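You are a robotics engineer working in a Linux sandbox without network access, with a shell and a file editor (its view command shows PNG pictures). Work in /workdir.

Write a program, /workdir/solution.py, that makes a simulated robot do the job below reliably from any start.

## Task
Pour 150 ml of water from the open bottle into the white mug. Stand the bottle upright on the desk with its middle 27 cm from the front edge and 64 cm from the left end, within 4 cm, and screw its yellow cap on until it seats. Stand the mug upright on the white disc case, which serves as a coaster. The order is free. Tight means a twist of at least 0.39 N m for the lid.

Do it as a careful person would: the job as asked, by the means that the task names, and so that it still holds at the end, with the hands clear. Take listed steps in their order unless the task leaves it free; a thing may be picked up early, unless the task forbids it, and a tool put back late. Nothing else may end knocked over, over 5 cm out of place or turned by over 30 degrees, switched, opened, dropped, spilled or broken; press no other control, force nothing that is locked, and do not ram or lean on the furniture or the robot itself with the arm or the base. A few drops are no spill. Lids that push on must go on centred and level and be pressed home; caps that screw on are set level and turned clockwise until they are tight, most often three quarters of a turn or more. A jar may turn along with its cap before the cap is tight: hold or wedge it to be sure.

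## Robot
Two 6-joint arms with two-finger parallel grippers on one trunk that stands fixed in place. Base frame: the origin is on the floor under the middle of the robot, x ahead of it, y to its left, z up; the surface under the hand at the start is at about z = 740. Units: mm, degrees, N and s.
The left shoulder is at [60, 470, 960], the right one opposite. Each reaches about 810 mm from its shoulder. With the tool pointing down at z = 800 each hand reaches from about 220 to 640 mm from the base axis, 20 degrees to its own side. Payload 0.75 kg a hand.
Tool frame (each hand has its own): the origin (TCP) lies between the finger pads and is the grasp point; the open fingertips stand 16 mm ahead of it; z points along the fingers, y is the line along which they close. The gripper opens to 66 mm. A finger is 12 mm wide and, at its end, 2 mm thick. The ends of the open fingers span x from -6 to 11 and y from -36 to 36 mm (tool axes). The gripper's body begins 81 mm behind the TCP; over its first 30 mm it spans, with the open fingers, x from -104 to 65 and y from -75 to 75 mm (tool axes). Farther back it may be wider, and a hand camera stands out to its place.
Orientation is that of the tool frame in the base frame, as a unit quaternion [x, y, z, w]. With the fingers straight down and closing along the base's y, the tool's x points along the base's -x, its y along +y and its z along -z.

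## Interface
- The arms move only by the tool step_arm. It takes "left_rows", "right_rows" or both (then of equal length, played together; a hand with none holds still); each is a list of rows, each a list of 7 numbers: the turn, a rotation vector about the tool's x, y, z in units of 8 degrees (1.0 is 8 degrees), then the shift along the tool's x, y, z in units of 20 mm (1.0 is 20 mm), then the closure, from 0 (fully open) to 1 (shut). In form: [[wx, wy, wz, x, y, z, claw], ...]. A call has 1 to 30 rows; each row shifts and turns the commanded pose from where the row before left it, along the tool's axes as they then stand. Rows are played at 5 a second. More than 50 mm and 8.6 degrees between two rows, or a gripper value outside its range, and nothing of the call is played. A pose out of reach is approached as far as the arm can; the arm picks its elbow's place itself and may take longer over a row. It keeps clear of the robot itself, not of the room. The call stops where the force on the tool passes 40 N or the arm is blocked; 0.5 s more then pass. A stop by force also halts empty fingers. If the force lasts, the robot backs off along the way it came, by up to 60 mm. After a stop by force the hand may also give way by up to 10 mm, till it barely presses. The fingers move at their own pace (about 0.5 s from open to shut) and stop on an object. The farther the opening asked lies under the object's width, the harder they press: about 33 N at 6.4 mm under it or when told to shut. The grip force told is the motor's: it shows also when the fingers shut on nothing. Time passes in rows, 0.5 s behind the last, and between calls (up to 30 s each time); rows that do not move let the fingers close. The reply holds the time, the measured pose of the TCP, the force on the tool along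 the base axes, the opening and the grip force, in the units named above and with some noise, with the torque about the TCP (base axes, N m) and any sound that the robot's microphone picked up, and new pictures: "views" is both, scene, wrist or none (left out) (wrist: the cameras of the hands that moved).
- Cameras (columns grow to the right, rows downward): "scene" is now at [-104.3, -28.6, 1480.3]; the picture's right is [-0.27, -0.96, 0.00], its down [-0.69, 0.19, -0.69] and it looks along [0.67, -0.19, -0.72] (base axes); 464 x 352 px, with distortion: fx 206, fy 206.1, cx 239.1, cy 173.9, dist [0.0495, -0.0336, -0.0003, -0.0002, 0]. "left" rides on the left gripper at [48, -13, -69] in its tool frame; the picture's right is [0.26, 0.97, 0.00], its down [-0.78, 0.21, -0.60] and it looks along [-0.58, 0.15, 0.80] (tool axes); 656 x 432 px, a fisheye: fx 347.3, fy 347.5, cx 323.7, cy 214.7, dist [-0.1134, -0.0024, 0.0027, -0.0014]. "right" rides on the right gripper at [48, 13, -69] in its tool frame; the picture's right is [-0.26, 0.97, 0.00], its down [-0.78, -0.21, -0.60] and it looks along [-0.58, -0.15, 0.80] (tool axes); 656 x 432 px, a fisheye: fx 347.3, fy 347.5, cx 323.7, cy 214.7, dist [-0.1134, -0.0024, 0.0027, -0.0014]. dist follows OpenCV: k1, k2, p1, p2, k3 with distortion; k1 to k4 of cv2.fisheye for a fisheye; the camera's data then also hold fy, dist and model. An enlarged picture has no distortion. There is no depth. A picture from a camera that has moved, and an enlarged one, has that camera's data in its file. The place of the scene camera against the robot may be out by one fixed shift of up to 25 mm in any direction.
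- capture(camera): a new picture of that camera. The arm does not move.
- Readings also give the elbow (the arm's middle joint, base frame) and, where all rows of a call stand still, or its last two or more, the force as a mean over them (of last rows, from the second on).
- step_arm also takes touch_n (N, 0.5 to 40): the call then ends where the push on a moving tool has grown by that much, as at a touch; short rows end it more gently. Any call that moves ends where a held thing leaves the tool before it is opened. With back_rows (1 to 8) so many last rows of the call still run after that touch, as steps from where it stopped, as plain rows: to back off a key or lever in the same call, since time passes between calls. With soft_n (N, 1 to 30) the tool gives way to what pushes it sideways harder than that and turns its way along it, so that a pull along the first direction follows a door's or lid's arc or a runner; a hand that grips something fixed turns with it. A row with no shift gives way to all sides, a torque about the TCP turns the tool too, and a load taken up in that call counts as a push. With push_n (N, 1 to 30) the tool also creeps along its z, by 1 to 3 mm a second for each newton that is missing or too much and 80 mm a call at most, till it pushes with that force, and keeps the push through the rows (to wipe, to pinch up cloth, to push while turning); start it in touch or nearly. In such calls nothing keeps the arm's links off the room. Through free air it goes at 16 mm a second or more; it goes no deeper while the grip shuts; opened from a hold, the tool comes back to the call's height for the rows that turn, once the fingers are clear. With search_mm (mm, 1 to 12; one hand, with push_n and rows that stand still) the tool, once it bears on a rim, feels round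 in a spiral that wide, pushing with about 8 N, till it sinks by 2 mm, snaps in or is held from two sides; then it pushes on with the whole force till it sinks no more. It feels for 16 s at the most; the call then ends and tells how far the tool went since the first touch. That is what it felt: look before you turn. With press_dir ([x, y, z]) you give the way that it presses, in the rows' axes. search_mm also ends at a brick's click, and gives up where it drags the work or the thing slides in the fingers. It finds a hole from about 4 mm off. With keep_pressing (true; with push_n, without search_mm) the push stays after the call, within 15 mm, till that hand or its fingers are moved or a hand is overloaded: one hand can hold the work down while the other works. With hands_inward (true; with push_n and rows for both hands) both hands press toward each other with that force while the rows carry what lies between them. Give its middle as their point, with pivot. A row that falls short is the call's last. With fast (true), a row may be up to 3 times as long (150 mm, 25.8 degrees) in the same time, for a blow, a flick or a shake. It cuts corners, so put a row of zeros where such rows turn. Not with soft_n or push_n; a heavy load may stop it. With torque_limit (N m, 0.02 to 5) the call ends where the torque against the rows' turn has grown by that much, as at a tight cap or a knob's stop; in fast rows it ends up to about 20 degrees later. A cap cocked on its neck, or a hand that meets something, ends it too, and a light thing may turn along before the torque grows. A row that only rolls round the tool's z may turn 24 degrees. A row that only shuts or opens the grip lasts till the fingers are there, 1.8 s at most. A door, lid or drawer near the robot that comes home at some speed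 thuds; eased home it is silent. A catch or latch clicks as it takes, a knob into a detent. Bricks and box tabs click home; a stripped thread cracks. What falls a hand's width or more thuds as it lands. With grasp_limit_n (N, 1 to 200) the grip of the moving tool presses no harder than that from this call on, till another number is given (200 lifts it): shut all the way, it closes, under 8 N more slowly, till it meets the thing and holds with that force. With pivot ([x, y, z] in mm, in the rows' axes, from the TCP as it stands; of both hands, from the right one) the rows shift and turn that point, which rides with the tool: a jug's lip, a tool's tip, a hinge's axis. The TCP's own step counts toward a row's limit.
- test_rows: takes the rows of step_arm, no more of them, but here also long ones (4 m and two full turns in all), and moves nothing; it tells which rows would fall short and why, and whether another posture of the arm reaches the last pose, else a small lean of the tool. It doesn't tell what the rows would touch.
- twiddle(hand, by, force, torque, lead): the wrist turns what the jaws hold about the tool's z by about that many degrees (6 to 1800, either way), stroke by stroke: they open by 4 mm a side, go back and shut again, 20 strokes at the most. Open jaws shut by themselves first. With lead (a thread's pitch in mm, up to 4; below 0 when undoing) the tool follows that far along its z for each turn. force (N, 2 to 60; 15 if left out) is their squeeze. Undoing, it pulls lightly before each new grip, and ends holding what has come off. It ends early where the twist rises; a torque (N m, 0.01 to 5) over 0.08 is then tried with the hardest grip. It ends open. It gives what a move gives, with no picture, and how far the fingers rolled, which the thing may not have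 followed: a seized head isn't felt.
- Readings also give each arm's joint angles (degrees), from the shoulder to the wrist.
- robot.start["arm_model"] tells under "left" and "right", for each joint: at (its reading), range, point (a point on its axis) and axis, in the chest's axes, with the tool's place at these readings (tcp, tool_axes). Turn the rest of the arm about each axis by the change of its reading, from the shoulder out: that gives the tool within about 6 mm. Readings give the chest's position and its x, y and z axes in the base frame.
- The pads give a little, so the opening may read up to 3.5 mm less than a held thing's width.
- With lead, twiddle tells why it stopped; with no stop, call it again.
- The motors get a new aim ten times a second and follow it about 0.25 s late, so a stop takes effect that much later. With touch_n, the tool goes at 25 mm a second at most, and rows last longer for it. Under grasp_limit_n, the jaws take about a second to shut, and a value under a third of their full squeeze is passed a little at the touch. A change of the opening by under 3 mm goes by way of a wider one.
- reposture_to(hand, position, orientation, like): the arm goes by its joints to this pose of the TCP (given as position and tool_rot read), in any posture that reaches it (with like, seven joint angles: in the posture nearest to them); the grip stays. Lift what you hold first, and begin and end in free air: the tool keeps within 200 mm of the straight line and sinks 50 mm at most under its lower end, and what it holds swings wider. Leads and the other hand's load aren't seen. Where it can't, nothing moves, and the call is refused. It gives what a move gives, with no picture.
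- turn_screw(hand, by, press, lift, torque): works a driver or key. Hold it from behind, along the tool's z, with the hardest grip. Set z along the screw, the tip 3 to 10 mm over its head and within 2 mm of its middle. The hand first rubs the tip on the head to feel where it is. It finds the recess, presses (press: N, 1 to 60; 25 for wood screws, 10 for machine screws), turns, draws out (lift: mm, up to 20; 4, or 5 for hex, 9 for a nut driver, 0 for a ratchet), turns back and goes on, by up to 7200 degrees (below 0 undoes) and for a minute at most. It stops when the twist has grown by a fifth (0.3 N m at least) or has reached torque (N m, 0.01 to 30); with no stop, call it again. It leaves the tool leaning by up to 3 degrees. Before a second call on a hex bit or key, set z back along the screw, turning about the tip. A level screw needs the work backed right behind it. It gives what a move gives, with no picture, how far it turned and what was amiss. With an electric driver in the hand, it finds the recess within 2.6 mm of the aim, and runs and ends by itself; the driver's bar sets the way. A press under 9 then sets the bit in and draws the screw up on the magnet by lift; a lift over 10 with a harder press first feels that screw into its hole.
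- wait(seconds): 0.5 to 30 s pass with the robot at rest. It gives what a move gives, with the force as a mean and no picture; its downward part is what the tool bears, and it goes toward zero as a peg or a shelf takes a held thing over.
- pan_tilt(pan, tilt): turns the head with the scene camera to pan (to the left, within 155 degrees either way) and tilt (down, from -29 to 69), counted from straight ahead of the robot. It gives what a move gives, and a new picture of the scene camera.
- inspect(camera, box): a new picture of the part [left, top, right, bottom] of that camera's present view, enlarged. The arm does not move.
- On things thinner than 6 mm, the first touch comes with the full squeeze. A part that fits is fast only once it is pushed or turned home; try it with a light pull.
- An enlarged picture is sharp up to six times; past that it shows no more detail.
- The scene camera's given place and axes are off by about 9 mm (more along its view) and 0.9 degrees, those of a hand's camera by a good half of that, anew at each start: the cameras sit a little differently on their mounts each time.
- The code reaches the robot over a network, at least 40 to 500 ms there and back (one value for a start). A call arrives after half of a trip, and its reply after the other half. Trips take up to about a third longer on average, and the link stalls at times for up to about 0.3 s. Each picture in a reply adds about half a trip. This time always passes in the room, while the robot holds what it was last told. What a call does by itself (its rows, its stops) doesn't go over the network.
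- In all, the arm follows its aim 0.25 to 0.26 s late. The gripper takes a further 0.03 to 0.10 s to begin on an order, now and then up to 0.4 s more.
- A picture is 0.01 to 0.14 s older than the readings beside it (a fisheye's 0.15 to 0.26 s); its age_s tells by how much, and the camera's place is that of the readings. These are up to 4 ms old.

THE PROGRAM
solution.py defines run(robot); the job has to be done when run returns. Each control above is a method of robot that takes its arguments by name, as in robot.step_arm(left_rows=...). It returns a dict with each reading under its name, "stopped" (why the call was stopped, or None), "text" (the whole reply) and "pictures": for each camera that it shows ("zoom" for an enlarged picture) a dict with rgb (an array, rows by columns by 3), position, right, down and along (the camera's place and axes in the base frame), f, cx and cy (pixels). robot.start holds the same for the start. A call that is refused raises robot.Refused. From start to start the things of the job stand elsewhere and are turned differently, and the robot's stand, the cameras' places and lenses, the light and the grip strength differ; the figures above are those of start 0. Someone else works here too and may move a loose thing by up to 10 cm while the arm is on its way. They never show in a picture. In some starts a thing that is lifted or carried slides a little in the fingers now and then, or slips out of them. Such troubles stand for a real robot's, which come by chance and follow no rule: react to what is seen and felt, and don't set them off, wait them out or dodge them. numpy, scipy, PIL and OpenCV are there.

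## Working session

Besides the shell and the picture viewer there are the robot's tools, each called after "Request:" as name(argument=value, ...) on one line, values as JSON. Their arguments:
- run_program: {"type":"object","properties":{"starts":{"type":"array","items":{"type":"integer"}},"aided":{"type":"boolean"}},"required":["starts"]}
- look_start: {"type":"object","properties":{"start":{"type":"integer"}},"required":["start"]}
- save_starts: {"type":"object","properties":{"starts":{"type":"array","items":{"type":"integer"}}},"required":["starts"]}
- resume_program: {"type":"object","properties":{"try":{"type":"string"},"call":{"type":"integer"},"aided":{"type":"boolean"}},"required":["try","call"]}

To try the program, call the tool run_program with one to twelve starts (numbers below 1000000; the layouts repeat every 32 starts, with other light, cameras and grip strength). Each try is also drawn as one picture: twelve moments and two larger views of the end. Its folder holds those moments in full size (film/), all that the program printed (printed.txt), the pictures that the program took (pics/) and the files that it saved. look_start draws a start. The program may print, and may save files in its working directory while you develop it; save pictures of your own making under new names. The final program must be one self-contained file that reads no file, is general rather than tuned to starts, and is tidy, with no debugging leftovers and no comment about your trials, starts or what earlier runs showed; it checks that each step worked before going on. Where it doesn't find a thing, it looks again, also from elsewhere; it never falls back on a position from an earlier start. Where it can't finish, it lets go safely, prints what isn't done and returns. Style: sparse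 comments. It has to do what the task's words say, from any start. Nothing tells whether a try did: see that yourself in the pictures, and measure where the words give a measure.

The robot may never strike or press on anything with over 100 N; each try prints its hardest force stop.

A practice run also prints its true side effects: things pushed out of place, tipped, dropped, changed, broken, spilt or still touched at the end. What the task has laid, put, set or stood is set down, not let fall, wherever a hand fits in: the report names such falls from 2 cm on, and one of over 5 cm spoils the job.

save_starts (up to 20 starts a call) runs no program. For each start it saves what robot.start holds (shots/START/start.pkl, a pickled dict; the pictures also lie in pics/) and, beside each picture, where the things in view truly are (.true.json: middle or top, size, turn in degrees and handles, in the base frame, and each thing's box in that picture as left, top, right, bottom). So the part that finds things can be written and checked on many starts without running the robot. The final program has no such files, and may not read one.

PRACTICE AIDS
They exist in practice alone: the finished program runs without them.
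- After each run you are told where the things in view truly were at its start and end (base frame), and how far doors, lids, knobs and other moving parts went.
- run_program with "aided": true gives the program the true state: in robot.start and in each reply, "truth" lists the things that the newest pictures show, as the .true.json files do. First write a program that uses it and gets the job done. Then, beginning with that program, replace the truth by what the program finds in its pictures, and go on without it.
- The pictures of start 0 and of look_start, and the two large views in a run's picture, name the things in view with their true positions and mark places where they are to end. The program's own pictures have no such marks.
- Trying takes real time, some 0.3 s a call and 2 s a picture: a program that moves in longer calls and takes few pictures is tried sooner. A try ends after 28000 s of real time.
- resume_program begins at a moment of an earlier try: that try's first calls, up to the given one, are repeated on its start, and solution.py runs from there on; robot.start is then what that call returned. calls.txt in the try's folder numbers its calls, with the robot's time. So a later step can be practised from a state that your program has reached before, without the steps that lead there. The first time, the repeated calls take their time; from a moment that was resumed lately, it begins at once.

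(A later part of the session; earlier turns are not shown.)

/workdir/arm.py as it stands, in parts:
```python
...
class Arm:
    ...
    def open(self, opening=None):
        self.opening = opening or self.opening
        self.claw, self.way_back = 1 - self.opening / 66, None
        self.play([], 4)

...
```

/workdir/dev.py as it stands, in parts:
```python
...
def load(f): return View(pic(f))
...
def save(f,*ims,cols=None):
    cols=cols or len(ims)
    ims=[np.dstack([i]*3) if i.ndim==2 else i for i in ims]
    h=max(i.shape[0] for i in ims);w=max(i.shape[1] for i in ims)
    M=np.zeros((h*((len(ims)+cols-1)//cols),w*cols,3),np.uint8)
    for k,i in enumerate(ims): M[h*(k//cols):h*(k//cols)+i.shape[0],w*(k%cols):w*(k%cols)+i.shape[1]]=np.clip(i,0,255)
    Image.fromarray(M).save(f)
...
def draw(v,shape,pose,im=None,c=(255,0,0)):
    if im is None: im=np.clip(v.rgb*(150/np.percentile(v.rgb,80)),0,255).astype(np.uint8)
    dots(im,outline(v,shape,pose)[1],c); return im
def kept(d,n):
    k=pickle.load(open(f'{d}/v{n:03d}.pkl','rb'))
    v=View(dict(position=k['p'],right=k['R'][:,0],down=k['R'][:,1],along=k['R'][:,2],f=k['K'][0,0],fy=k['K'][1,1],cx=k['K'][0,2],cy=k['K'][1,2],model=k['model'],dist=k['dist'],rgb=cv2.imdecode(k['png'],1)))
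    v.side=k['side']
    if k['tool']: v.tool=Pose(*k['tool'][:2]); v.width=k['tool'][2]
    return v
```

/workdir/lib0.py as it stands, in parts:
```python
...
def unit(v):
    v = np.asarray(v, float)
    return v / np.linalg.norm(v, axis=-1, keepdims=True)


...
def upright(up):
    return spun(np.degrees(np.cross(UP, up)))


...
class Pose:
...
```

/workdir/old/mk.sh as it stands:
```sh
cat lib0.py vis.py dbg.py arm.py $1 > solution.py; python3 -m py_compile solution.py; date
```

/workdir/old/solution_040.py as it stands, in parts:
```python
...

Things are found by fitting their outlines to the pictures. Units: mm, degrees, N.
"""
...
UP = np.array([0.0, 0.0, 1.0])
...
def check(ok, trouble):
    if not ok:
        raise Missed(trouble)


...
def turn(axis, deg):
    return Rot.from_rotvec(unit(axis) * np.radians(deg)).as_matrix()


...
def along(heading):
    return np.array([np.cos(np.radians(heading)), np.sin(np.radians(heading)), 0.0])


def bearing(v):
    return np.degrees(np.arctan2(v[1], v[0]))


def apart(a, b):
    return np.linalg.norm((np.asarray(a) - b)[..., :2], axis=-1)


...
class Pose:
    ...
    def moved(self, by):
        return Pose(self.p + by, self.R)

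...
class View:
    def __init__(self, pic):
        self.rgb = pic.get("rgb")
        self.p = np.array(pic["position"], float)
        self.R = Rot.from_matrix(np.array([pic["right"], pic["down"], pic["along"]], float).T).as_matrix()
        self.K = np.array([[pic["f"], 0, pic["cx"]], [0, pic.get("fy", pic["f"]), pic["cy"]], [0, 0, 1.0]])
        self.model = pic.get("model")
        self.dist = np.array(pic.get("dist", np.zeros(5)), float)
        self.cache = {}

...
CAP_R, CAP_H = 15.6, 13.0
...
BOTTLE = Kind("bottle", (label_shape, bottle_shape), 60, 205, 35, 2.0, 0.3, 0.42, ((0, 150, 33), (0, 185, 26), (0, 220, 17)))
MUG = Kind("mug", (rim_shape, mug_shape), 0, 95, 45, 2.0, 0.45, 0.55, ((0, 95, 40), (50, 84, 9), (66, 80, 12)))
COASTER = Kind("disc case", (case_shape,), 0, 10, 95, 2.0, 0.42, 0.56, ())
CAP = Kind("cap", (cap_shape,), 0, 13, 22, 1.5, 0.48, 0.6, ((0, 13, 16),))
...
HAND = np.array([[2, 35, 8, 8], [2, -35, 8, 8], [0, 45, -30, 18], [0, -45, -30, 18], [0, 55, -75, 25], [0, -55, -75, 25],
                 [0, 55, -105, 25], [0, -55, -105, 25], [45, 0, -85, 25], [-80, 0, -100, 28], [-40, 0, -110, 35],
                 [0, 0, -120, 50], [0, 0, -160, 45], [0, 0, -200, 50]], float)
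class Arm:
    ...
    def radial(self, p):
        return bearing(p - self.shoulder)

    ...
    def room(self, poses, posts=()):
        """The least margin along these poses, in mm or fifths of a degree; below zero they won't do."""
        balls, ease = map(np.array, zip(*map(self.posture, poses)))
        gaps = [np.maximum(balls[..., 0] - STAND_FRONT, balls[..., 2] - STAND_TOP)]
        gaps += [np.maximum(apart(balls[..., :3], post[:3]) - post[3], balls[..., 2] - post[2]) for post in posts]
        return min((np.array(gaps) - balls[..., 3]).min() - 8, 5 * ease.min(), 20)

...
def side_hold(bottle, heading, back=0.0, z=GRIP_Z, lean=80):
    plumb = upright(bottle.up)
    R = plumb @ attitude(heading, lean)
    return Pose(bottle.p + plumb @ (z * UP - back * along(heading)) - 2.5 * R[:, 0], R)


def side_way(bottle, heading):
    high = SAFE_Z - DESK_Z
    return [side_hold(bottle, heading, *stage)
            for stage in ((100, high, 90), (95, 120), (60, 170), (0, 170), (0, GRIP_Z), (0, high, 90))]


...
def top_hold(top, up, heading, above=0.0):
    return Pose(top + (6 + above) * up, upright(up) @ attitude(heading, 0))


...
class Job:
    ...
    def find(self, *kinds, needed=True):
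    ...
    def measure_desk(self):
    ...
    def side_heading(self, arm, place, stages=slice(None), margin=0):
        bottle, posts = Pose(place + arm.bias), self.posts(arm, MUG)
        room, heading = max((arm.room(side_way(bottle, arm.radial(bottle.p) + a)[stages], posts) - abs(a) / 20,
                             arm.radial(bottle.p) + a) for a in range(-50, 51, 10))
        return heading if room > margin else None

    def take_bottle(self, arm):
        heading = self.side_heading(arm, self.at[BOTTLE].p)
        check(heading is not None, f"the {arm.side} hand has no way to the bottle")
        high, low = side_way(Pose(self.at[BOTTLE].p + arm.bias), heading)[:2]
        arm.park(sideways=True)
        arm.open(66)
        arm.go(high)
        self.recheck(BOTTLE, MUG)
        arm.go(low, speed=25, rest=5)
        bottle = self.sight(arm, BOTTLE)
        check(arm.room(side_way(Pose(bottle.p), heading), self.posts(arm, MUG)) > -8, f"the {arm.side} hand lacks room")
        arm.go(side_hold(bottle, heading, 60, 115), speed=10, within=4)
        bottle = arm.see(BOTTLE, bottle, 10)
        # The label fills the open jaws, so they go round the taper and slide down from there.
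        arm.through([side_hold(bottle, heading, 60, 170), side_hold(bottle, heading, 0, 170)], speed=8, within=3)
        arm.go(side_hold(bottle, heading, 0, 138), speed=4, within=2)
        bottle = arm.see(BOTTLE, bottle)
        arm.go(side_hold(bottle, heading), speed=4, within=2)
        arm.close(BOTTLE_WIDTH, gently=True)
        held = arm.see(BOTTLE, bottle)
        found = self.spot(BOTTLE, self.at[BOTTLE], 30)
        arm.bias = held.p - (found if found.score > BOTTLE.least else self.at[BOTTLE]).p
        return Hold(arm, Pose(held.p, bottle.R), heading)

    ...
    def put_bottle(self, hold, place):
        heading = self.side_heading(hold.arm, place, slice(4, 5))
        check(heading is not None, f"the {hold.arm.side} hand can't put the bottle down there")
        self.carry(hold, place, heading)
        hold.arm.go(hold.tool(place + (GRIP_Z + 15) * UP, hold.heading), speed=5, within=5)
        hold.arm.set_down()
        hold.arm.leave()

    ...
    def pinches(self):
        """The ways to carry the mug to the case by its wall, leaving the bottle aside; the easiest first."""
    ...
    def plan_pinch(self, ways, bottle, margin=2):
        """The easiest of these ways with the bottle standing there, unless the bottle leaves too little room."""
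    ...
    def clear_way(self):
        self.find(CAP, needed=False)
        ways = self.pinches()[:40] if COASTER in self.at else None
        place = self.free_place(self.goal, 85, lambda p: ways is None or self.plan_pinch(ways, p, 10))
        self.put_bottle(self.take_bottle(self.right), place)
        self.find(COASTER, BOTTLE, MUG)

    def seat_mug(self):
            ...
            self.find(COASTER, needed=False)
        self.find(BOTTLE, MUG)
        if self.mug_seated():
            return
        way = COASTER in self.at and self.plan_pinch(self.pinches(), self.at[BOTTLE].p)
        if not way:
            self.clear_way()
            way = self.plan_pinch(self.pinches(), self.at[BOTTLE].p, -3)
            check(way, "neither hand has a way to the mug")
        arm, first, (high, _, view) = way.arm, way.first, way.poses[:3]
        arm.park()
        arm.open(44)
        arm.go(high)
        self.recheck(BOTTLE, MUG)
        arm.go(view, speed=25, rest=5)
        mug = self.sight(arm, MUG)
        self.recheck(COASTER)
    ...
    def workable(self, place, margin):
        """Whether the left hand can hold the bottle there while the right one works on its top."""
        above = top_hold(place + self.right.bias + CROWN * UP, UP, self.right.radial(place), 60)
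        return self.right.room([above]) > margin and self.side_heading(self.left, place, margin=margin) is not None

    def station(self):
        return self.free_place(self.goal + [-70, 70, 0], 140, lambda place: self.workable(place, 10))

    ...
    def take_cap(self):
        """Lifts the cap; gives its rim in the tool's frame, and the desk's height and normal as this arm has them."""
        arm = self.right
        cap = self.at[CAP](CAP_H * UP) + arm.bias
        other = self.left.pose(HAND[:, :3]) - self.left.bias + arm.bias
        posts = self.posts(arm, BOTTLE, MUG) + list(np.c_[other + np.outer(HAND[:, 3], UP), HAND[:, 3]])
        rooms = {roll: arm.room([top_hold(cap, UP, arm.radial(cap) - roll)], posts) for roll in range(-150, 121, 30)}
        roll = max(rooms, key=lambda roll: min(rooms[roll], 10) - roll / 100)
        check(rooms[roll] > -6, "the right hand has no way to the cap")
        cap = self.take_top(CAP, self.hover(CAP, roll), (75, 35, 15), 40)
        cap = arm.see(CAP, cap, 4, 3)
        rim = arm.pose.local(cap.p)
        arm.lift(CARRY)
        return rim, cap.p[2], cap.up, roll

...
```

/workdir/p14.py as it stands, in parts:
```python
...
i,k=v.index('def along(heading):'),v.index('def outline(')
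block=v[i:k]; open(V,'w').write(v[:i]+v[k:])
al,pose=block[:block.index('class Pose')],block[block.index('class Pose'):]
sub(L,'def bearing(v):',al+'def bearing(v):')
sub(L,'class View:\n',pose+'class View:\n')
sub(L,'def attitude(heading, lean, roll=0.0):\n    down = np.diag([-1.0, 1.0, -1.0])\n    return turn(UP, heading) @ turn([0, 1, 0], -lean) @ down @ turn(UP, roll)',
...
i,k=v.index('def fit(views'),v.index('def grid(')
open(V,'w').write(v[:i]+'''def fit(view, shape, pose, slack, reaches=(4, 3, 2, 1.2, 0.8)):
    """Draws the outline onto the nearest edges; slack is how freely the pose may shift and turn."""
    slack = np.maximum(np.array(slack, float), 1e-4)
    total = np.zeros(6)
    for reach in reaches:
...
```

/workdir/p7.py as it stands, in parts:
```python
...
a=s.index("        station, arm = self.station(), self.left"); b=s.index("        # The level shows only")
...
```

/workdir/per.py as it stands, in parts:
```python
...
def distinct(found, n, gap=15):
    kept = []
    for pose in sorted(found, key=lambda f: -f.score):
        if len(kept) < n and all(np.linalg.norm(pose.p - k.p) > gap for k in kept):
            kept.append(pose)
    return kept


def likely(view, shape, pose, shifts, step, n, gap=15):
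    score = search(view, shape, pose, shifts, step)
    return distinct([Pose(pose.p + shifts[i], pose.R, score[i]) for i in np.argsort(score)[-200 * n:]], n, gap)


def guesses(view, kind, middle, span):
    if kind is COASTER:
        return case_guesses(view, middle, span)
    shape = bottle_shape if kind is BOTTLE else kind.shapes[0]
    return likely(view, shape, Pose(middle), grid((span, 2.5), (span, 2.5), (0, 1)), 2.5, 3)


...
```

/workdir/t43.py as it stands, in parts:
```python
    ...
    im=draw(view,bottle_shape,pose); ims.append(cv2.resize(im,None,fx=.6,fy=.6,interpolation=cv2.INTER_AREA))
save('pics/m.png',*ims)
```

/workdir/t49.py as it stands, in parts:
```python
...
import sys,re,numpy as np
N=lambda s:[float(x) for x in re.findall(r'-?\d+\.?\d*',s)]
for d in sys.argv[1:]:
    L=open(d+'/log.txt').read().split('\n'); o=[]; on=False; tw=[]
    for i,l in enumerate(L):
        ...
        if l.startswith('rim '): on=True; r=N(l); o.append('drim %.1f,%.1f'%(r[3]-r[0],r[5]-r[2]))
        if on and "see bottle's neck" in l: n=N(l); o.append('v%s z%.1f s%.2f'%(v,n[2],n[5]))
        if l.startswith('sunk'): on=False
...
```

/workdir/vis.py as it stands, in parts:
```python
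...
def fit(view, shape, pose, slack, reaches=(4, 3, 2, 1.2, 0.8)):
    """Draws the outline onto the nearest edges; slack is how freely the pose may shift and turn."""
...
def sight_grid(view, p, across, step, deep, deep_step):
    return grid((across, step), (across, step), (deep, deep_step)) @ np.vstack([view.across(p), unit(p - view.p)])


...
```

```bash
cd /workdir && cat > t50.py <<'E'
import sys,re
from dev import *
N=lambda s:[float(x) for x in re.findall(r'-?\d+\.?\d*',s)]
ims=[]
for d in sys.argv[1:]:
    L=open('runs/'+d+'/log.txt').read().split('\n'); on=False; last=None
    for i,l in enumerate(L):
        if l.startswith('  view'): v=int(l.split()[1])
        if 'see cap ' in l: last=(v,N(l))
        if l.startswith('rim '): on=True; items=[(last[0],cap_shape,last[1])]
        if on and "see bottle's neck" in l: items.append((v,collar_shape,N(l)))
        if l.startswith('sunk') and on: break
    for v,shape,n in (items[0],items[2],items[-1]):
        V=kept('runs/'+d,v); up=unit([*np.radians(n[3:5]),1])
        im=draw(V,shape,Pose(n[:3],upright(up))); s=440/max(im.shape[:2])
        im=cv2.resize(im,None,fx=s,fy=s,interpolation=cv2.INTER_AREA); cv2.putText(im,f'{d} {v}',(4,16),0,.5,(255,0,0),1); ims.append(im)
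        print(d,v,n)
save('pics/m.png',*ims,cols=3)
E
python3 t50.py 037_start120 038_start141; grep -B12 "^rim" runs/037_start120/log.txt | grep -E "see|TRUE" | cut -c1-160;  grep -A16 "^rim" runs/037_start120/log.txt | grep -E "see|TRUE" | cut -c1-160
```

```text
037_start120 117 [345.4, -60.4, 998.6, -3.2, 1.4, 0.76, -1.1, 0.0, 6.8]
037_start120 119 [347.9, -74.3, 731.4, -1.8, 1.4, 0.6, -5.7, 2.3, 64.4]
037_start120 121 [346.8, -71.7, 732.9, -1.9, 1.2, 0.46, -4.5, 0.0, 41.8]
038_start141 107 [313.7, -50.1, 995.0, -0.4, 0.7, 0.59, 1.4, -0.1, 5.1]
038_start141 109 [310.9, -63.6, 743.8, -0.2, 0.9, 0.66, 3.6, 1.2, 49.6]
038_start141 111 [312.4, -62.9, 743.3, -0.5, 0.9, 0.57, 3.3, 1.0, 30.7]
   TRUE lid [311.0, -199.0, 747.0] [32.0, 32.0, 13.0] -90.0 0 [740.0, 753.0]
   see cap [ 312.  -197.7  737.3] [-1.7  1.7] 0.74 in tool [-1.2 -0.   7.1]
   see cap [345.4 -60.4 998.6] [-3.2  1.4] 0.76 in tool [-1.1  0.   6.8]
   see bottle's neck [349.7 -76.7 733.8] [-1.7  1.6] 0.63 in tool [ 1.2 11.1 82.7]
   TRUE water bottle [332.0, -64.0, 846.0] [64.0, 64.0, 213.0] 124.0 0 [740.0, 953.0]
   TRUE lid [338.0, -66.0, 988.0] [32.0, 32.0, 13.0] -83.0 3 [980.0, 995.0]
   see bottle's neck [347.9 -74.3 731.4] [-1.8  1.4] 0.6 in tool [-5.7  2.3 64.4]
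   TRUE water bottle [332.0, -64.0, 846.0] [64.0, 64.0, 213.0] 124.0 0 [740.0, 953.0]
   TRUE lid [335.0, -69.0, 972.0] [32.0, 32.0, 13.0] -83.0 3 [964.0, 980.0]
```

View /workdir/pics/m.png

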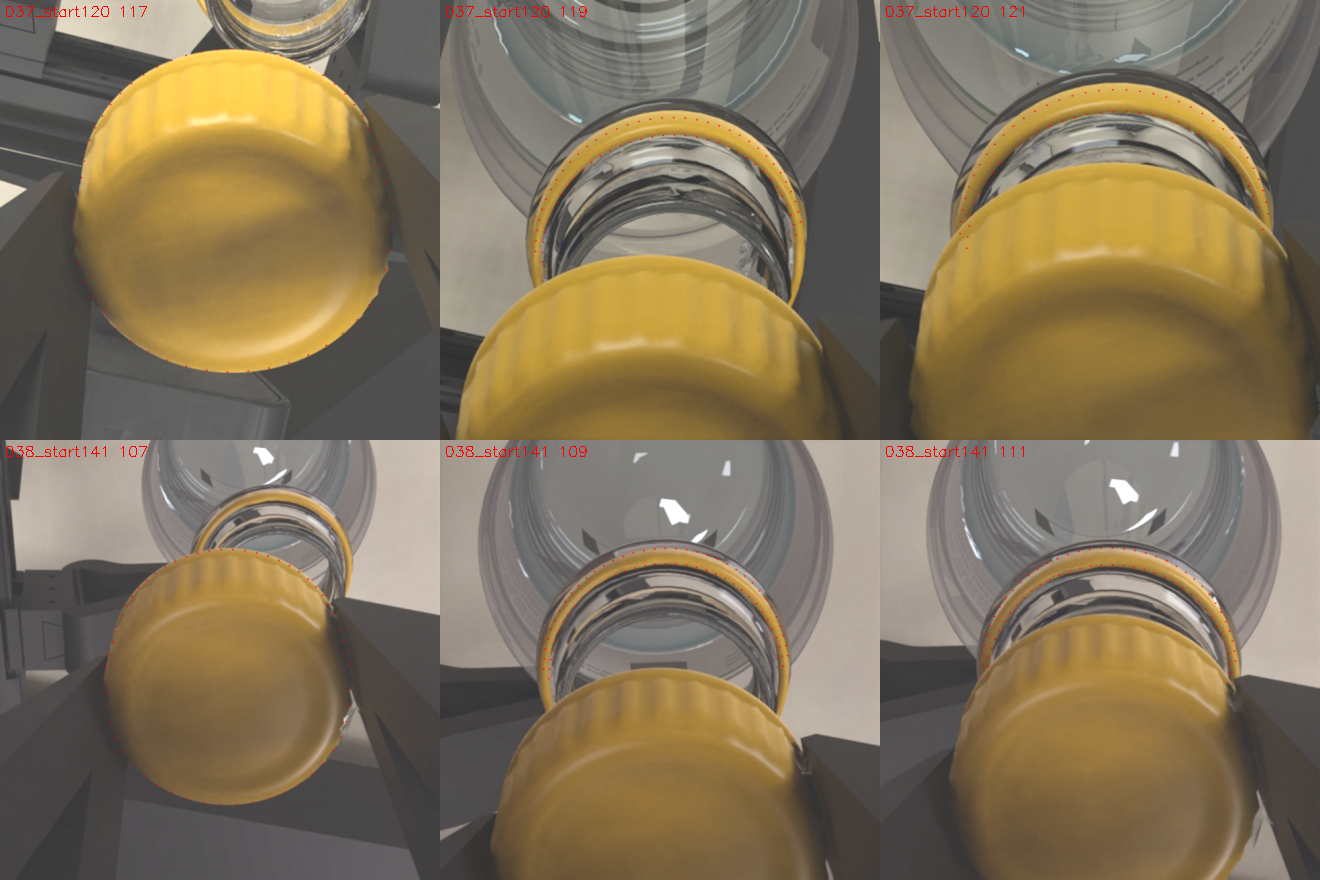

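```bash
cd /workdir && cat t36.py; cat mk.sh; cat fin.py; ls shots | tr '\n' ' '
```

```text
import sys,time,pickle,json
exec(''.join(open(f).read() for f in ('lib0.py','vis.py','per.py','dbg.py','arm.py','job.py')))
from multiprocessing import Pool
def log(*a): pass
class R: pass
def case(i):
    rng=np.random.default_rng(i); s=i%32
    r=R(); r.start=pickle.load(open(f'shots/{s}/start.pkl','rb'))
    T={}
    for c in ['scene','left','right']:
        for t in json.load(open(f'shots/{s}/pics/000_{c}.true.json'))['things']: T[t['name']]=t
    j=Job(r); C=np.array(T['sealed white disc case']['centre'])-5*UP; off=C-[540,0,740]
    for a in j.arms: a.bias=np.r_[rng.normal(0,8,2),0]
    m=T['mug']; z=lambda p: np.array([p[0],p[1],740.])
    j.at={COASTER:Pose(C),MUG:Pose(z(m['centre']-19*along(m['yaw'])),turn(UP,m['yaw'])),BOTTLE:Pose(z(T['water bottle']['centre'])),CAP:Pose(off+[310,-200,740])}
    j.goal=off+[390,-120,740]
    kind=[MUG,BOTTLE,MUG,BOTTLE,CAP][(i//32)%5]; rad={MUG:45,BOTTLE:35,CAP:18,COASTER:70}
    for _ in range(200):
        p=j.at[kind].p+rng.uniform(40,100)*along(rng.uniform(0,360))
        if all(apart(p,j.at[k].p)>rad[k]+rad[kind]+8 for k in j.at if k is not kind) and not (p[1]-off[1]<-230+rad[kind] and p[0]-off[0]>397-rad[kind]) and apart(p,off+[588,-210,0])>55+rad[kind] and p[0]>170+rad[kind]+20: break
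    j.at[kind]=Pose(p,j.at[kind].R)
    o=f'{i} L{s} {kind.name} {p[:2].round()} mug {j.at[MUG].p[:2].round()} bot {j.at[BOTTLE].p[:2].round()} '
    try:
        return chain(j,o)
    except Missed as e: return o+'FAIL '+str(e)
def chain(j,o):
    C=j.at[COASTER].p
    p=j.plan_pinch(j.pinches(),j.at[BOTTLE].p)
    if not p:
        ways=j.pinches()[:40]
        check(ways,'no pinch at all')
        pl=j.free_place(j.goal,85,lambda q: j.plan_pinch(ways,q,10))
        check(j.side_heading(j.right,j.at[BOTTLE].p) is not None,'no way to bottle (clear) left: %s'%j.side_heading(j.left,j.at[BOTTLE].p))
        j.at[BOTTLE]=Pose(pl); p=j.plan_pinch(j.pinches(),pl,-3); check(p,'no pinch after'); o+=f'clear {(pl-j.goal)[:2]}'
    j.at[MUG]=Pose(C+10*UP,turn(UP,p.last-p.first)@j.at[MUG].R)
    st=j.station()
    check(j.side_heading(j.right,j.at[BOTTLE].p) is not None,'no way to bottle (pour) left: %s'%j.side_heading(j.left,j.at[BOTTLE].p))
    return 'ok' if p.room>3 and len(sys.argv)==2 else o+f' {p.arm.side} room {p.room:.0f} lean {p.lean} st {(st-j.goal)[:2]}'
if __name__=='__main__':
    with Pool(os.cpu_count()) as P: out=P.map(case,range(int(sys.argv[1])) if len(sys.argv)==2 else map(int,sys.argv[1:]))
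    print(sum(o=='ok' for o in out),len(out)); print('\n'.join(o for o in out if o!='ok'))
cat lib0.py vis.py per.py dbg.py arm.py $@ > solution.py; python3 -m py_compile solution.py; date
import re
s=''.join(open(f).read().strip('\n')+'\n\n\n' for f in ('lib0.py','vis.py','per.py','arm.py','job.py')).rstrip('\n')+'\n'
s=''.join(l for l in s.splitlines(True) if not re.match(r'\s*(log|log_move|log_true|keep)\(|\s*robot = Tape',l))
s=s.replace('''        view = enlarge(self.robot, "scene", self.view, points, margin)
        return view
''','''        return enlarge(self.robot, "scene", self.view, points, margin)
''')
open('solution.py','w').write(s); compile(s,'solution.py','exec')
print(len(s.splitlines()),'lines; longest',max(map(len,s.splitlines())), [w for w in ('log_','Tape','keep(','truth','open(\'') if w in s])
0 1 10 11 12 13 14 15 16 17 18 19 2 20 21 22 23 24 25 26 27 28 29 3 30 31 4 5 6 7 8 9 
```

Request:
save_starts(starts=[219])

```text
shots/219: start.pkl, pics/000_scene.true.json, pics/000_right.true.json, pics/000_left.true.json
```

```bash
cd /workdir && cat > t51.py <<'E'
# replays the head's part of an unaided run from its pictures
import sys,pickle,json,glob,os
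exec(open('old/solution_040.py').read())
from PIL import Image
np.set_printoptions(precision=1,suppress=True,linewidth=200)
d=sys.argv[1]; s=d.split('start')[1]
P=[]
for f in sorted(glob.glob(d+'/pics/*.png'))[3:]:
    j=json.load(open(f[:-4]+'.json'))
    if j['position'][2]>1400: j['rgb']=np.array(Image.open(f).convert('RGB')); P.append(j)
class R:
    start=pickle.load(open(f'shots/{s}/start.pkl','rb'))
    def pan_tilt(s,**k): return {'pictures':{'scene':P.pop(0)}}
    def inspect(s,**k): return {'pictures':{'zoom':P.pop(0)}}
j=Job(R()); j.measure_desk(); j.find(COASTER,needed=False); j.find(BOTTLE,MUG)
print('desk',j.desk,'goal',j.goal,[(k.name,v.p,round(bearing(v.R[:,0])),round(v.score,2)) for k,v in j.at.items()],[a.shoulder for a in j.arms],j.right.bias)
pickle.dump((j.desk,j.goal,{k.name:(v.p,v.R) for k,v in j.at.items()}),open('state219.pkl','wb'))
W=j.pinches(); print(len(W))
for w in W[:45]: print(w.arm.side,round(w.room,1),round(w.cost,1),round(w.first),round(w.last),w.side,w.lean,end=' | ')
E
python3 t51.py runs/040_start219
```

```text
desk 751.060027778129 goal [ 447.6 -192.2  751.1] [('bottle', array([ 463.4, -105.2,  751.1]), 0, np.float64(0.6)), ('mug', array([479.1,  35.9, 751.1]), -88, np.float64(0.84)), ('cap', array([ 362.4, -267.1,  751.1]), 0, np.float64(0.89)), ('disc case', array([596. , -69.7, 751.1]), 0, np.float64(0.59))] [array([ 59.9, 470. , 960.2]), array([  59.9, -470. ,  960.2])] [ -0.   -0.  -11.1]
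242
right 10.7 2.9 50 22 -1 30 | right 10.7 3.2 60 22 -1 30 | right 7.6 2.2 50 37 -1 30 | right 7.6 2.6 60 37 -1 30 | right 7.6 3.0 70 37 -1 30 | right 7.9 3.6 70 22 -1 30 | right 5.5 3.5 80 37 1 30 | right 5.5 4.0 80 52 1 30 | right 3.8 2.6 40 37 -1 30 | right 3.8 3.2 40 22 -1 30 | right 3.5 3.0 70 37 1 30 | right 3.5 3.6 70 52 1 30 | right 4.2 4.6 80 37 1 37 | right 2.0 2.6 60 37 1 30 | right 4.2 5.2 80 22 1 37 | right 4.2 5.2 80 52 1 37 | right 3.0 4.2 70 37 1 37 | right 2.0 3.2 60 52 1 30 | right 0.9 2.2 50 37 1 30 | right 2.1 3.8 40 37 -1 37 | right 3.0 4.8 70 22 1 37 | right 3.0 4.8 70 52 1 37 | right 0.9 2.9 50 52 1 30 | right 0.4 2.6 40 37 1 30 | right 2.1 4.4 40 22 -1 37 | right 2.1 4.4 40 52 -1 37 | right 0.5 3.0 30 37 1 30 | right 0.4 3.2 40 52 1 30 | right 0.9 3.8 60 37 1 37 | right 0.5 3.6 30 52 1 30 | right 0.2 3.4 50 37 -1 37 | right 0.9 4.4 60 22 1 37 | right 0.9 4.4 60 52 1 37 | right 0.2 3.8 60 37 -1 37 | right 0.2 4.0 50 22 -1 37 | right 0.2 4.0 50 52 -1 37 | right 1.0 4.8 50 37 -1 44 | right 0.2 4.2 70 37 -1 37 | right -0.7 3.4 50 37 1 37 | right 0.2 4.4 60 22 -1 37 | right 0.2 4.4 60 52 -1 37 | right 0.2 4.6 80 37 -1 37 | right 1.0 5.4 50 22 -1 44 | right 1.0 5.4 50 52 -1 44 | right 0.4 5.0 90 37 1 37 | 
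```

```bash
cd /workdir && cat > t52.py <<'E'
# planner sweep: scene camera shifted, things moved or not
import sys,time,pickle,json
src=sys.argv[1]
exec(open(src).read())
import os
from multiprocessing import Pool
class R: pass
def case(i):
    rng=np.random.default_rng(i); s=i%32
    r=R(); r.start=pickle.load(open(f'shots/{s}/start.pkl','rb'))
    T={}
    for c in ['scene','left','right']:
        for t in json.load(open(f'shots/{s}/pics/000_{c}.true.json'))['things']: T[t['name']]=t
    j=Job(r); C=np.array(T['sealed white disc case']['centre'])-5*UP; off=C-[540,0,740]
    m=T['mug']; z=lambda p: np.array([p[0],p[1],740.])
    j.at={COASTER:Pose(C),MUG:Pose(z(m['centre']-19*along(m['yaw'])),turn(UP,m['yaw'])),BOTTLE:Pose(z(T['water bottle']['centre'])),CAP:Pose(off+[310,-200,740])}
    j.goal=off+[390,-120,740]+np.r_[rng.normal(0,5,2),0]
    kind=[None,MUG,BOTTLE,None,MUG,BOTTLE,CAP][(i//32)%7]; rad={MUG:45,BOTTLE:35,CAP:18,COASTER:70}
    if kind:
        for _ in range(200):
            p=j.at[kind].p+rng.uniform(40,100)*along(rng.uniform(0,360))
            if all(apart(p,j.at[k].p)>rad[k]+rad[kind]+8 for k in j.at if k is not kind) and not (p[1]-off[1]<-230+rad[kind] and p[0]-off[0]>397-rad[kind]) and apart(p,off+[588,-210,0])>55+rad[kind] and p[0]>170+rad[kind]+20: break
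        j.at[kind]=Pose(p,j.at[kind].R)
    o=f'{i} L{s} {kind and kind.name} mug {j.at[MUG].p[:2].round()} bot {j.at[BOTTLE].p[:2].round()} '
    shift=np.r_[np.clip(rng.normal(0,14,2),-30,30),0]; o+=f'shift {shift[:2].round()} '
    for k in j.at: j.at[k]=j.at[k].moved(shift)
    j.goal=j.goal+shift
    true={a:-shift+np.r_[rng.normal(0,5,2),rng.normal(0,4)] for a in j.arms}
    # stand-ins for the steps that move
    def sight(arm):
        if hasattr(j,'take_bias'): j.take_bias(arm,true[arm])
        else: arm.bias=true[arm]
    def take_bottle(arm):
        h=j.side_heading(arm,j.at[BOTTLE].p); check(h is not None,f'{arm.side} no way to the bottle'); sight(arm)
        check(arm.room(side_way(Pose(j.at[BOTTLE].p+arm.bias),h),j.posts(arm,MUG))>-8,'lacks room'); return arm
    def put_bottle(arm,place):
        check(j.side_heading(arm,place,slice(4,5)) is not None,"can't put"); j.at[BOTTLE]=Pose(place+np.r_[rng.normal(0,4,2),0]); notes.append(f'put {(place-j.goal)[:2].round()}')
    j.take_bottle,j.put_bottle,j.find=take_bottle,put_bottle,lambda *a,**k: True
    notes=[]
    def seat():
        way=j.plan_pinch(j.pinches(),j.at[BOTTLE].p)
        if not way:
            j.clear_way(); way=j.plan_pinch(j.pinches(),j.at[BOTTLE].p,-3); check(way,'neither hand')
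        sight(way.arm)
        p=j.plan_pinch([w for w in j.pinches() if w.arm is way.arm and abs(w.first-way.first)<15],j.at[BOTTLE].p,-3); check(p,'no way after sight')
        notes.append(f'{p.arm.side} room {p.room:.0f}')
        j.at[MUG]=Pose(j.at[COASTER].p+10*UP+np.r_[rng.normal(0,7,2),0],turn(UP,p.last-p.first)@j.at[MUG].R)
    def pour():
        st=j.station(); sight(j.left); put_bottle(j.take_bottle(j.right),st)
    def close():
        place=j.at[BOTTLE].p
        if not j.workable(place,0) or apart(place,j.at[CAP].p)<125:
            st=j.station()
            if apart(st,place)>15: put_bottle(j.take_bottle(j.right),st)
        hold=j.take_bottle(j.left)
        arm=j.right; cap=j.at[CAP](CAP_H*UP)+arm.bias
        lp=side_hold(Pose(j.at[BOTTLE].p+j.left.bias),j.side_heading(j.left,j.at[BOTTLE].p) or 0)
        other=lp(HAND[:,:3])-j.left.bias+arm.bias
        posts=j.posts(arm,BOTTLE,MUG)+list(np.c_[other+np.outer(HAND[:,3],UP),HAND[:,3]])
        rooms={roll:arm.room([top_hold(cap,UP,arm.radial(cap)-roll)],posts) for roll in range(-150,121,30)}
        roll=max(rooms,key=lambda roll:min(rooms[roll],10)-roll/100)
        check(rooms[roll]>-6,'no way to the cap')
        if roll!=-150: notes.append(f'roll {roll}')
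        put_bottle(hold,j.goal)
    for step in (seat,pour,close):
        for k in range(3):
            try: step(); break
            except Missed as e: notes.append(f'<{step.__name__}: {e}>')
        else: return 'FAIL '+o+' '.join(notes)
    n=' '.join(notes)
    return 'retry '+o+n if '<' in n else 'roll '+o+n if 'roll' in n else 'ok '+o+n
if __name__=='__main__':
    ids=range(int(sys.argv[2])) if len(sys.argv)==3 else list(map(int,sys.argv[3:]))
    with Pool(os.cpu_count()) as P: out=P.map(case,ids,chunksize=1)
    from collections import Counter
    print(Counter(o.split()[0] for o in out)); open('sweep.txt','w').write('\n'.join(out)); print('\n'.join(o[:230] for o in out if o[0]=='F' or len(sys.argv)>3))
E
nproc; time OMP_NUM_THREADS=1 timeout 560 python3 t52.py old/solution_040.py 224
```

```text
2
Counter({'ok': 204, 'roll': 15, 'FAIL': 4, 'retry': 1})
FAIL 3 L3 None mug [462.  16.] bot [ 548. -182.] shift [ 6. -8.] right room 8 put [-70.  80.] <close: can't put> <close: can't put> <close: can't put>
FAIL 33 L1 mug mug [449. 101.] bot [455. -94.] shift [-22.  14.] <seat: there is no free place for the bottle> <seat: there is no free place for the bottle> <seat: there is no free place for the bottle>
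FAIL 105 L9 None mug [411.  33.] bot [389. -94.] shift [28. -1.] <seat: there is no free place for the bottle> <seat: there is no free place for the bottle> <seat: there is no free place for the bottle>
FAIL 197 L5 cap mug [373. 153.] bot [408.  -1.] shift [10. -1.] put [0. 0.] left room 20 put [-80.  60.] <close: no way to the cap> <close: no way to the cap> <close: no way to the cap>
real	6m16.994s
user	12m27.223s
sys	0m0.283s
```

```bash
cd /workdir && grep -E "^(roll|retry)" sweep.txt | cut -c1-200; grep -n -A75 "def side_heading" job.py | grep -n -E "log|keep"; grep -n -A12 "def sight" job.py; grep -n -A8 "def clear_way" job.py; grep -n -A10 "def free_place" job.py; grep -n -A24 "def close_bottle" job.py
```

```text
retry 41 L9 mug mug [358. 107.] bot [389. -94.] shift [  1. -16.] <seat: no way after sight> left room 13 put [-70.  70.] put [0. 0.]
roll 194 L2 cap mug [384.  57.] bot [ 468. -143.] shift [15. 21.] left room 11 put [-70.  60.] roll 90 put [0. 0.]
roll 198 L6 cap mug [396. 117.] bot [394.  19.] shift [5. 2.] put [0. 0.] left room 15 put [-80.  60.] roll -60 put [0. 0.]
roll 201 L9 cap mug [411.  33.] bot [389. -94.] shift [24.  4.] put [0. 0.] right room 11 put [-70.  70.] roll 0 put [0. 0.]
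roll 202 L10 cap mug [396. 165.] bot [404.  18.] shift [-16.  21.] put [0. 0.] left room 16 put [-80.  60.] roll -60 put [0. 0.]
roll 206 L14 cap mug [416.  52.] bot [406. -84.] shift [-3. -6.] put [0. 0.] left room 17 put [-40. 120.] roll -60 put [0. 0.]
roll 207 L15 cap mug [385.  96.] bot [ 448. -121.] shift [-13.  10.] left room 10 put [-70.  70.] roll 90 put [0. 0.]
roll 208 L16 cap mug [366. 110.] bot [ 464. -158.] shift [-8. -8.] left room 18 put [-70.  70.] roll 30 put [0. 0.]
roll 210 L18 cap mug [412.  29.] bot [ 430. -170.] shift [-4.  9.] left room 11 put [-70.  70.] roll -60 put [0. 0.]
roll 211 L19 cap mug [393.  75.] bot [387. -59.] shift [  9. -24.] put [-80.  20.] right room 8 put [-70.  70.] roll -90 put [0. 0.]
roll 213 L21 cap mug [387.  20.] bot [387. -80.] shift [  1. -25.] put [0. 0.] right room 17 put [-70.  90.] roll 30 put [0. 0.]
roll 216 L24 cap mug [425. 106.] bot [415. -47.] shift [  8. -21.] put [0. 0.] left room 15 put [-70.  70.] roll 0 put [0. 0.]
roll 217 L25 cap mug [378.  23.] bot [ 458. -183.] shift [22.  6.] right room 14 put [-70.  70.] roll -90 put [0. 0.]
roll 218 L26 cap mug [377.   3.] bot [ 451. -182.] shift [ 3. -2.] right room 16 put [-70.  70.] roll 0 put [0. 0.]
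roll 221 L29 cap mug [383.  97.] bot [497. -93.] shift [14.  0.] left room 20 put [-90.  50.] roll -60 put [0. 0.]
roll 223 L31 cap mug [380.  17.] bot [404. -95.] shift [11.  7.] put [0. 0.] right room 16 put [-40. 120.] roll -60 put [0. 0.]
29:226-        log('bias', arm.side, arm.bias)
30:227-        log_true(self.robot, 'bottle')
45:242-        log_true(self.robot, 'bottle')
54:251-        log_true(self.robot, 'bottle')
63:260-                log('place', place, place - self.goal)
161:    def sight(self, arm, kind):
162-        """Finds the thing with the hand's camera, and from that how the arm's readings lie against the scene camera."""
163-        found = arm.see(kind, Pose(self.at[kind].p + arm.bias), 55)
164-        self.recheck(kind)
165-        arm.bias = found.p - self.at[kind].p
166-        return found
167-
168-    def posts(self, arm, *kinds):
169-        return [np.r_[self.at[kind]([x, 0, top]) + arm.bias, r] for kind in kinds for x, top, r in kind.posts]
170-
171-    def measure_desk(self):
172-        self.head.face()
173-        self.find(BOTTLE, MUG)
296:    def clear_way(self):
297-        self.find(CAP, needed=False)
298-        ways = self.pinches()[:40] if COASTER in self.at else None
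299-        place = self.free_place(self.goal, 85, lambda p: ways is None or self.plan_pinch(ways, p, 10))
300-        self.put_bottle(self.take_bottle(self.right), place)
301-        self.find(COASTER, BOTTLE, MUG)
302-
303-    def seat_mug(self):
304-        if not self.mug_seated():
253:    def free_place(self, near, cap_gap, suits):
254-        gaps = {MUG: 175, COASTER: 175, CAP: cap_gap}
255-        places = self.goal + grid((220, 10), (220, 10), (0, 1))
256-        places = places[(places[:, 0] < self.goal[0] + 45) & (places[:, 1] > self.goal[1] - 45)]
257-        for share, place in product((1, 0.86, 0.72), places[np.argsort(apart(places, near))]):
258-            if (all(apart(place, self.at[kind].p) > share * gap for kind, gap in gaps.items() if kind in self.at)
259-                    and self.side_heading(self.right, place, margin=8) is not None and suits(place)):
260-                log('place', place, place - self.goal)
261-                return place
262-        raise Missed("there is no free place for the bottle")
263-
547:    def close_bottle(self):
548-        if self.tight:
549-            return
550-        self.find(BOTTLE, MUG)
551-        place = self.at[BOTTLE].p
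552-        if self.capped and self.spot(TOP, self.at[BOTTLE]).score < TOP.sure:
553-            self.capped = False
554-        if not self.capped:
555-            self.find(CAP)
556-        if not self.workable(place, 0) or not self.capped and apart(place, self.at[CAP].p) < 125:
557-            station = self.station()
558-            if apart(station, place) > 15:
559-                self.put_bottle(self.take_bottle(self.right), station)
560-                self.find(BOTTLE)
561-        hold = self.take_bottle(self.left)
562-        if self.capped:
563-            self.screw(self.take_top(TOP, self.hover(BOTTLE, -150), (45, 25, 15), 25), (0, 0, 0))
564-        else:
565-            self.screw(*self.set_cap())
566-        self.tight = True
567-        self.right.leave()
568-        log_true(self.robot, 'lid', 'bottle')
569-        self.put_bottle(hold, self.goal)
570-
571-    def stand_bottle(self):
```

```bash
cd /workdir && cat > t53.py <<'E'
from dev import *
ims=[]
def see(view,kind,guess,span,tilt=6):
    g=kind.grain; ends=guess([kind.low*UP,kind.high*UP])
    shifts=sight_grid(view,ends.mean(0),span,g,0.7*span,3*g)
    found=[guess]+likely(view,kind.shapes[0],guess,shifts,g,1+span//5,7*g)
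    for shape in kind.shapes:
        found=[fit(view,shape,f,(30,30,30,tilt,tilt,0),g*np.array([2.5,2,1.5,1,.6,.4])) for f in found]
    return distinct(found,4)
for n in (370,667):
    v=load(f'runs/040_start213/pics/{n:03d}_zoom.png'); F=see(v,BOTTLE,Pose([318,-92,738]),55)
    print(n,v.p,[(f.p,round(f.score,2)) for f in F]); ims.append(cv2.resize(draw(v,bottle_shape,F[0]),None,fx=.6,fy=.6,interpolation=cv2.INTER_AREA))
v=load('runs/040_start213/pics/659_zoom.png')
F=[fit(v,cap_shape,g,(30,30,30,5,5,0)) for g in guesses(v,CAP,np.array([470,-50,740.]),260)]
print([(f.p,round(f.score,2)) for f in F]); ims.append(cv2.resize(draw(v,cap_shape,max(F,key=lambda f:f.score)),None,fx=.8,fy=.8,interpolation=cv2.INTER_AREA))
save('pics/m.png',*ims)
E
python3 t53.py; grep -h "^bias" runs/03[678]*/log.txt | python3 -c "
import sys,re,numpy as np
B=np.array([[float(x) for x in re.findall(r'-?\d+\.?\d*',l)] for l in sys.stdin]); print(B.shape,B.min(0),B.max(0),B.std(0))"; grep -h -E "see (bottle|mug) " runs/03[678]*/log.txt | python3 -c "
import sys,re,numpy as np
B=np.array([[float(x) for x in re.findall(r'-?\d+\.?\d*',l)][:6] for l in sys.stdin]); print(np.percentile(B[:,2],[0,.5,2,10,50,90,98,100]))"
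```

```text
370 [290.2  83.1 819.4] [(array([ 317.32, -100.96,  741.  ]), np.float64(0.54)), (array([ 320.57, -105.23,  691.93]), np.float64(0.28)), (array([ 315.8, -116.5,  738. ]), np.float64(0.27)), (array([338.3 , -90.2 , 739.24]), np.float64(0.23))]
667 [291.9  77.5 820.8] [(array([321.04, -95.21, 741.09]), np.float64(0.53)), (array([324.17, -99.55, 692.11]), np.float64(0.31)), (array([341.03, -92.23, 738.85]), np.float64(0.22)), (array([ 313.31, -109.46,  742.63]), np.float64(0.19))]
[(array([ 668.57, -278.91,  739.57]), np.float64(0.48)), (array([ 683.37, -287.52,  740.26]), np.float64(0.35)), (array([ 723.67, -293.58,  741.21]), np.float64(0.35))]
(91, 3) [-39.  -34.5 -20.5] [56.9 47.6 23.6] [20.21727027 15.50808788  8.67597874]
[719.1   723.697 727.6   734.02  744.8   773.68  784.632 793.4  ]
```

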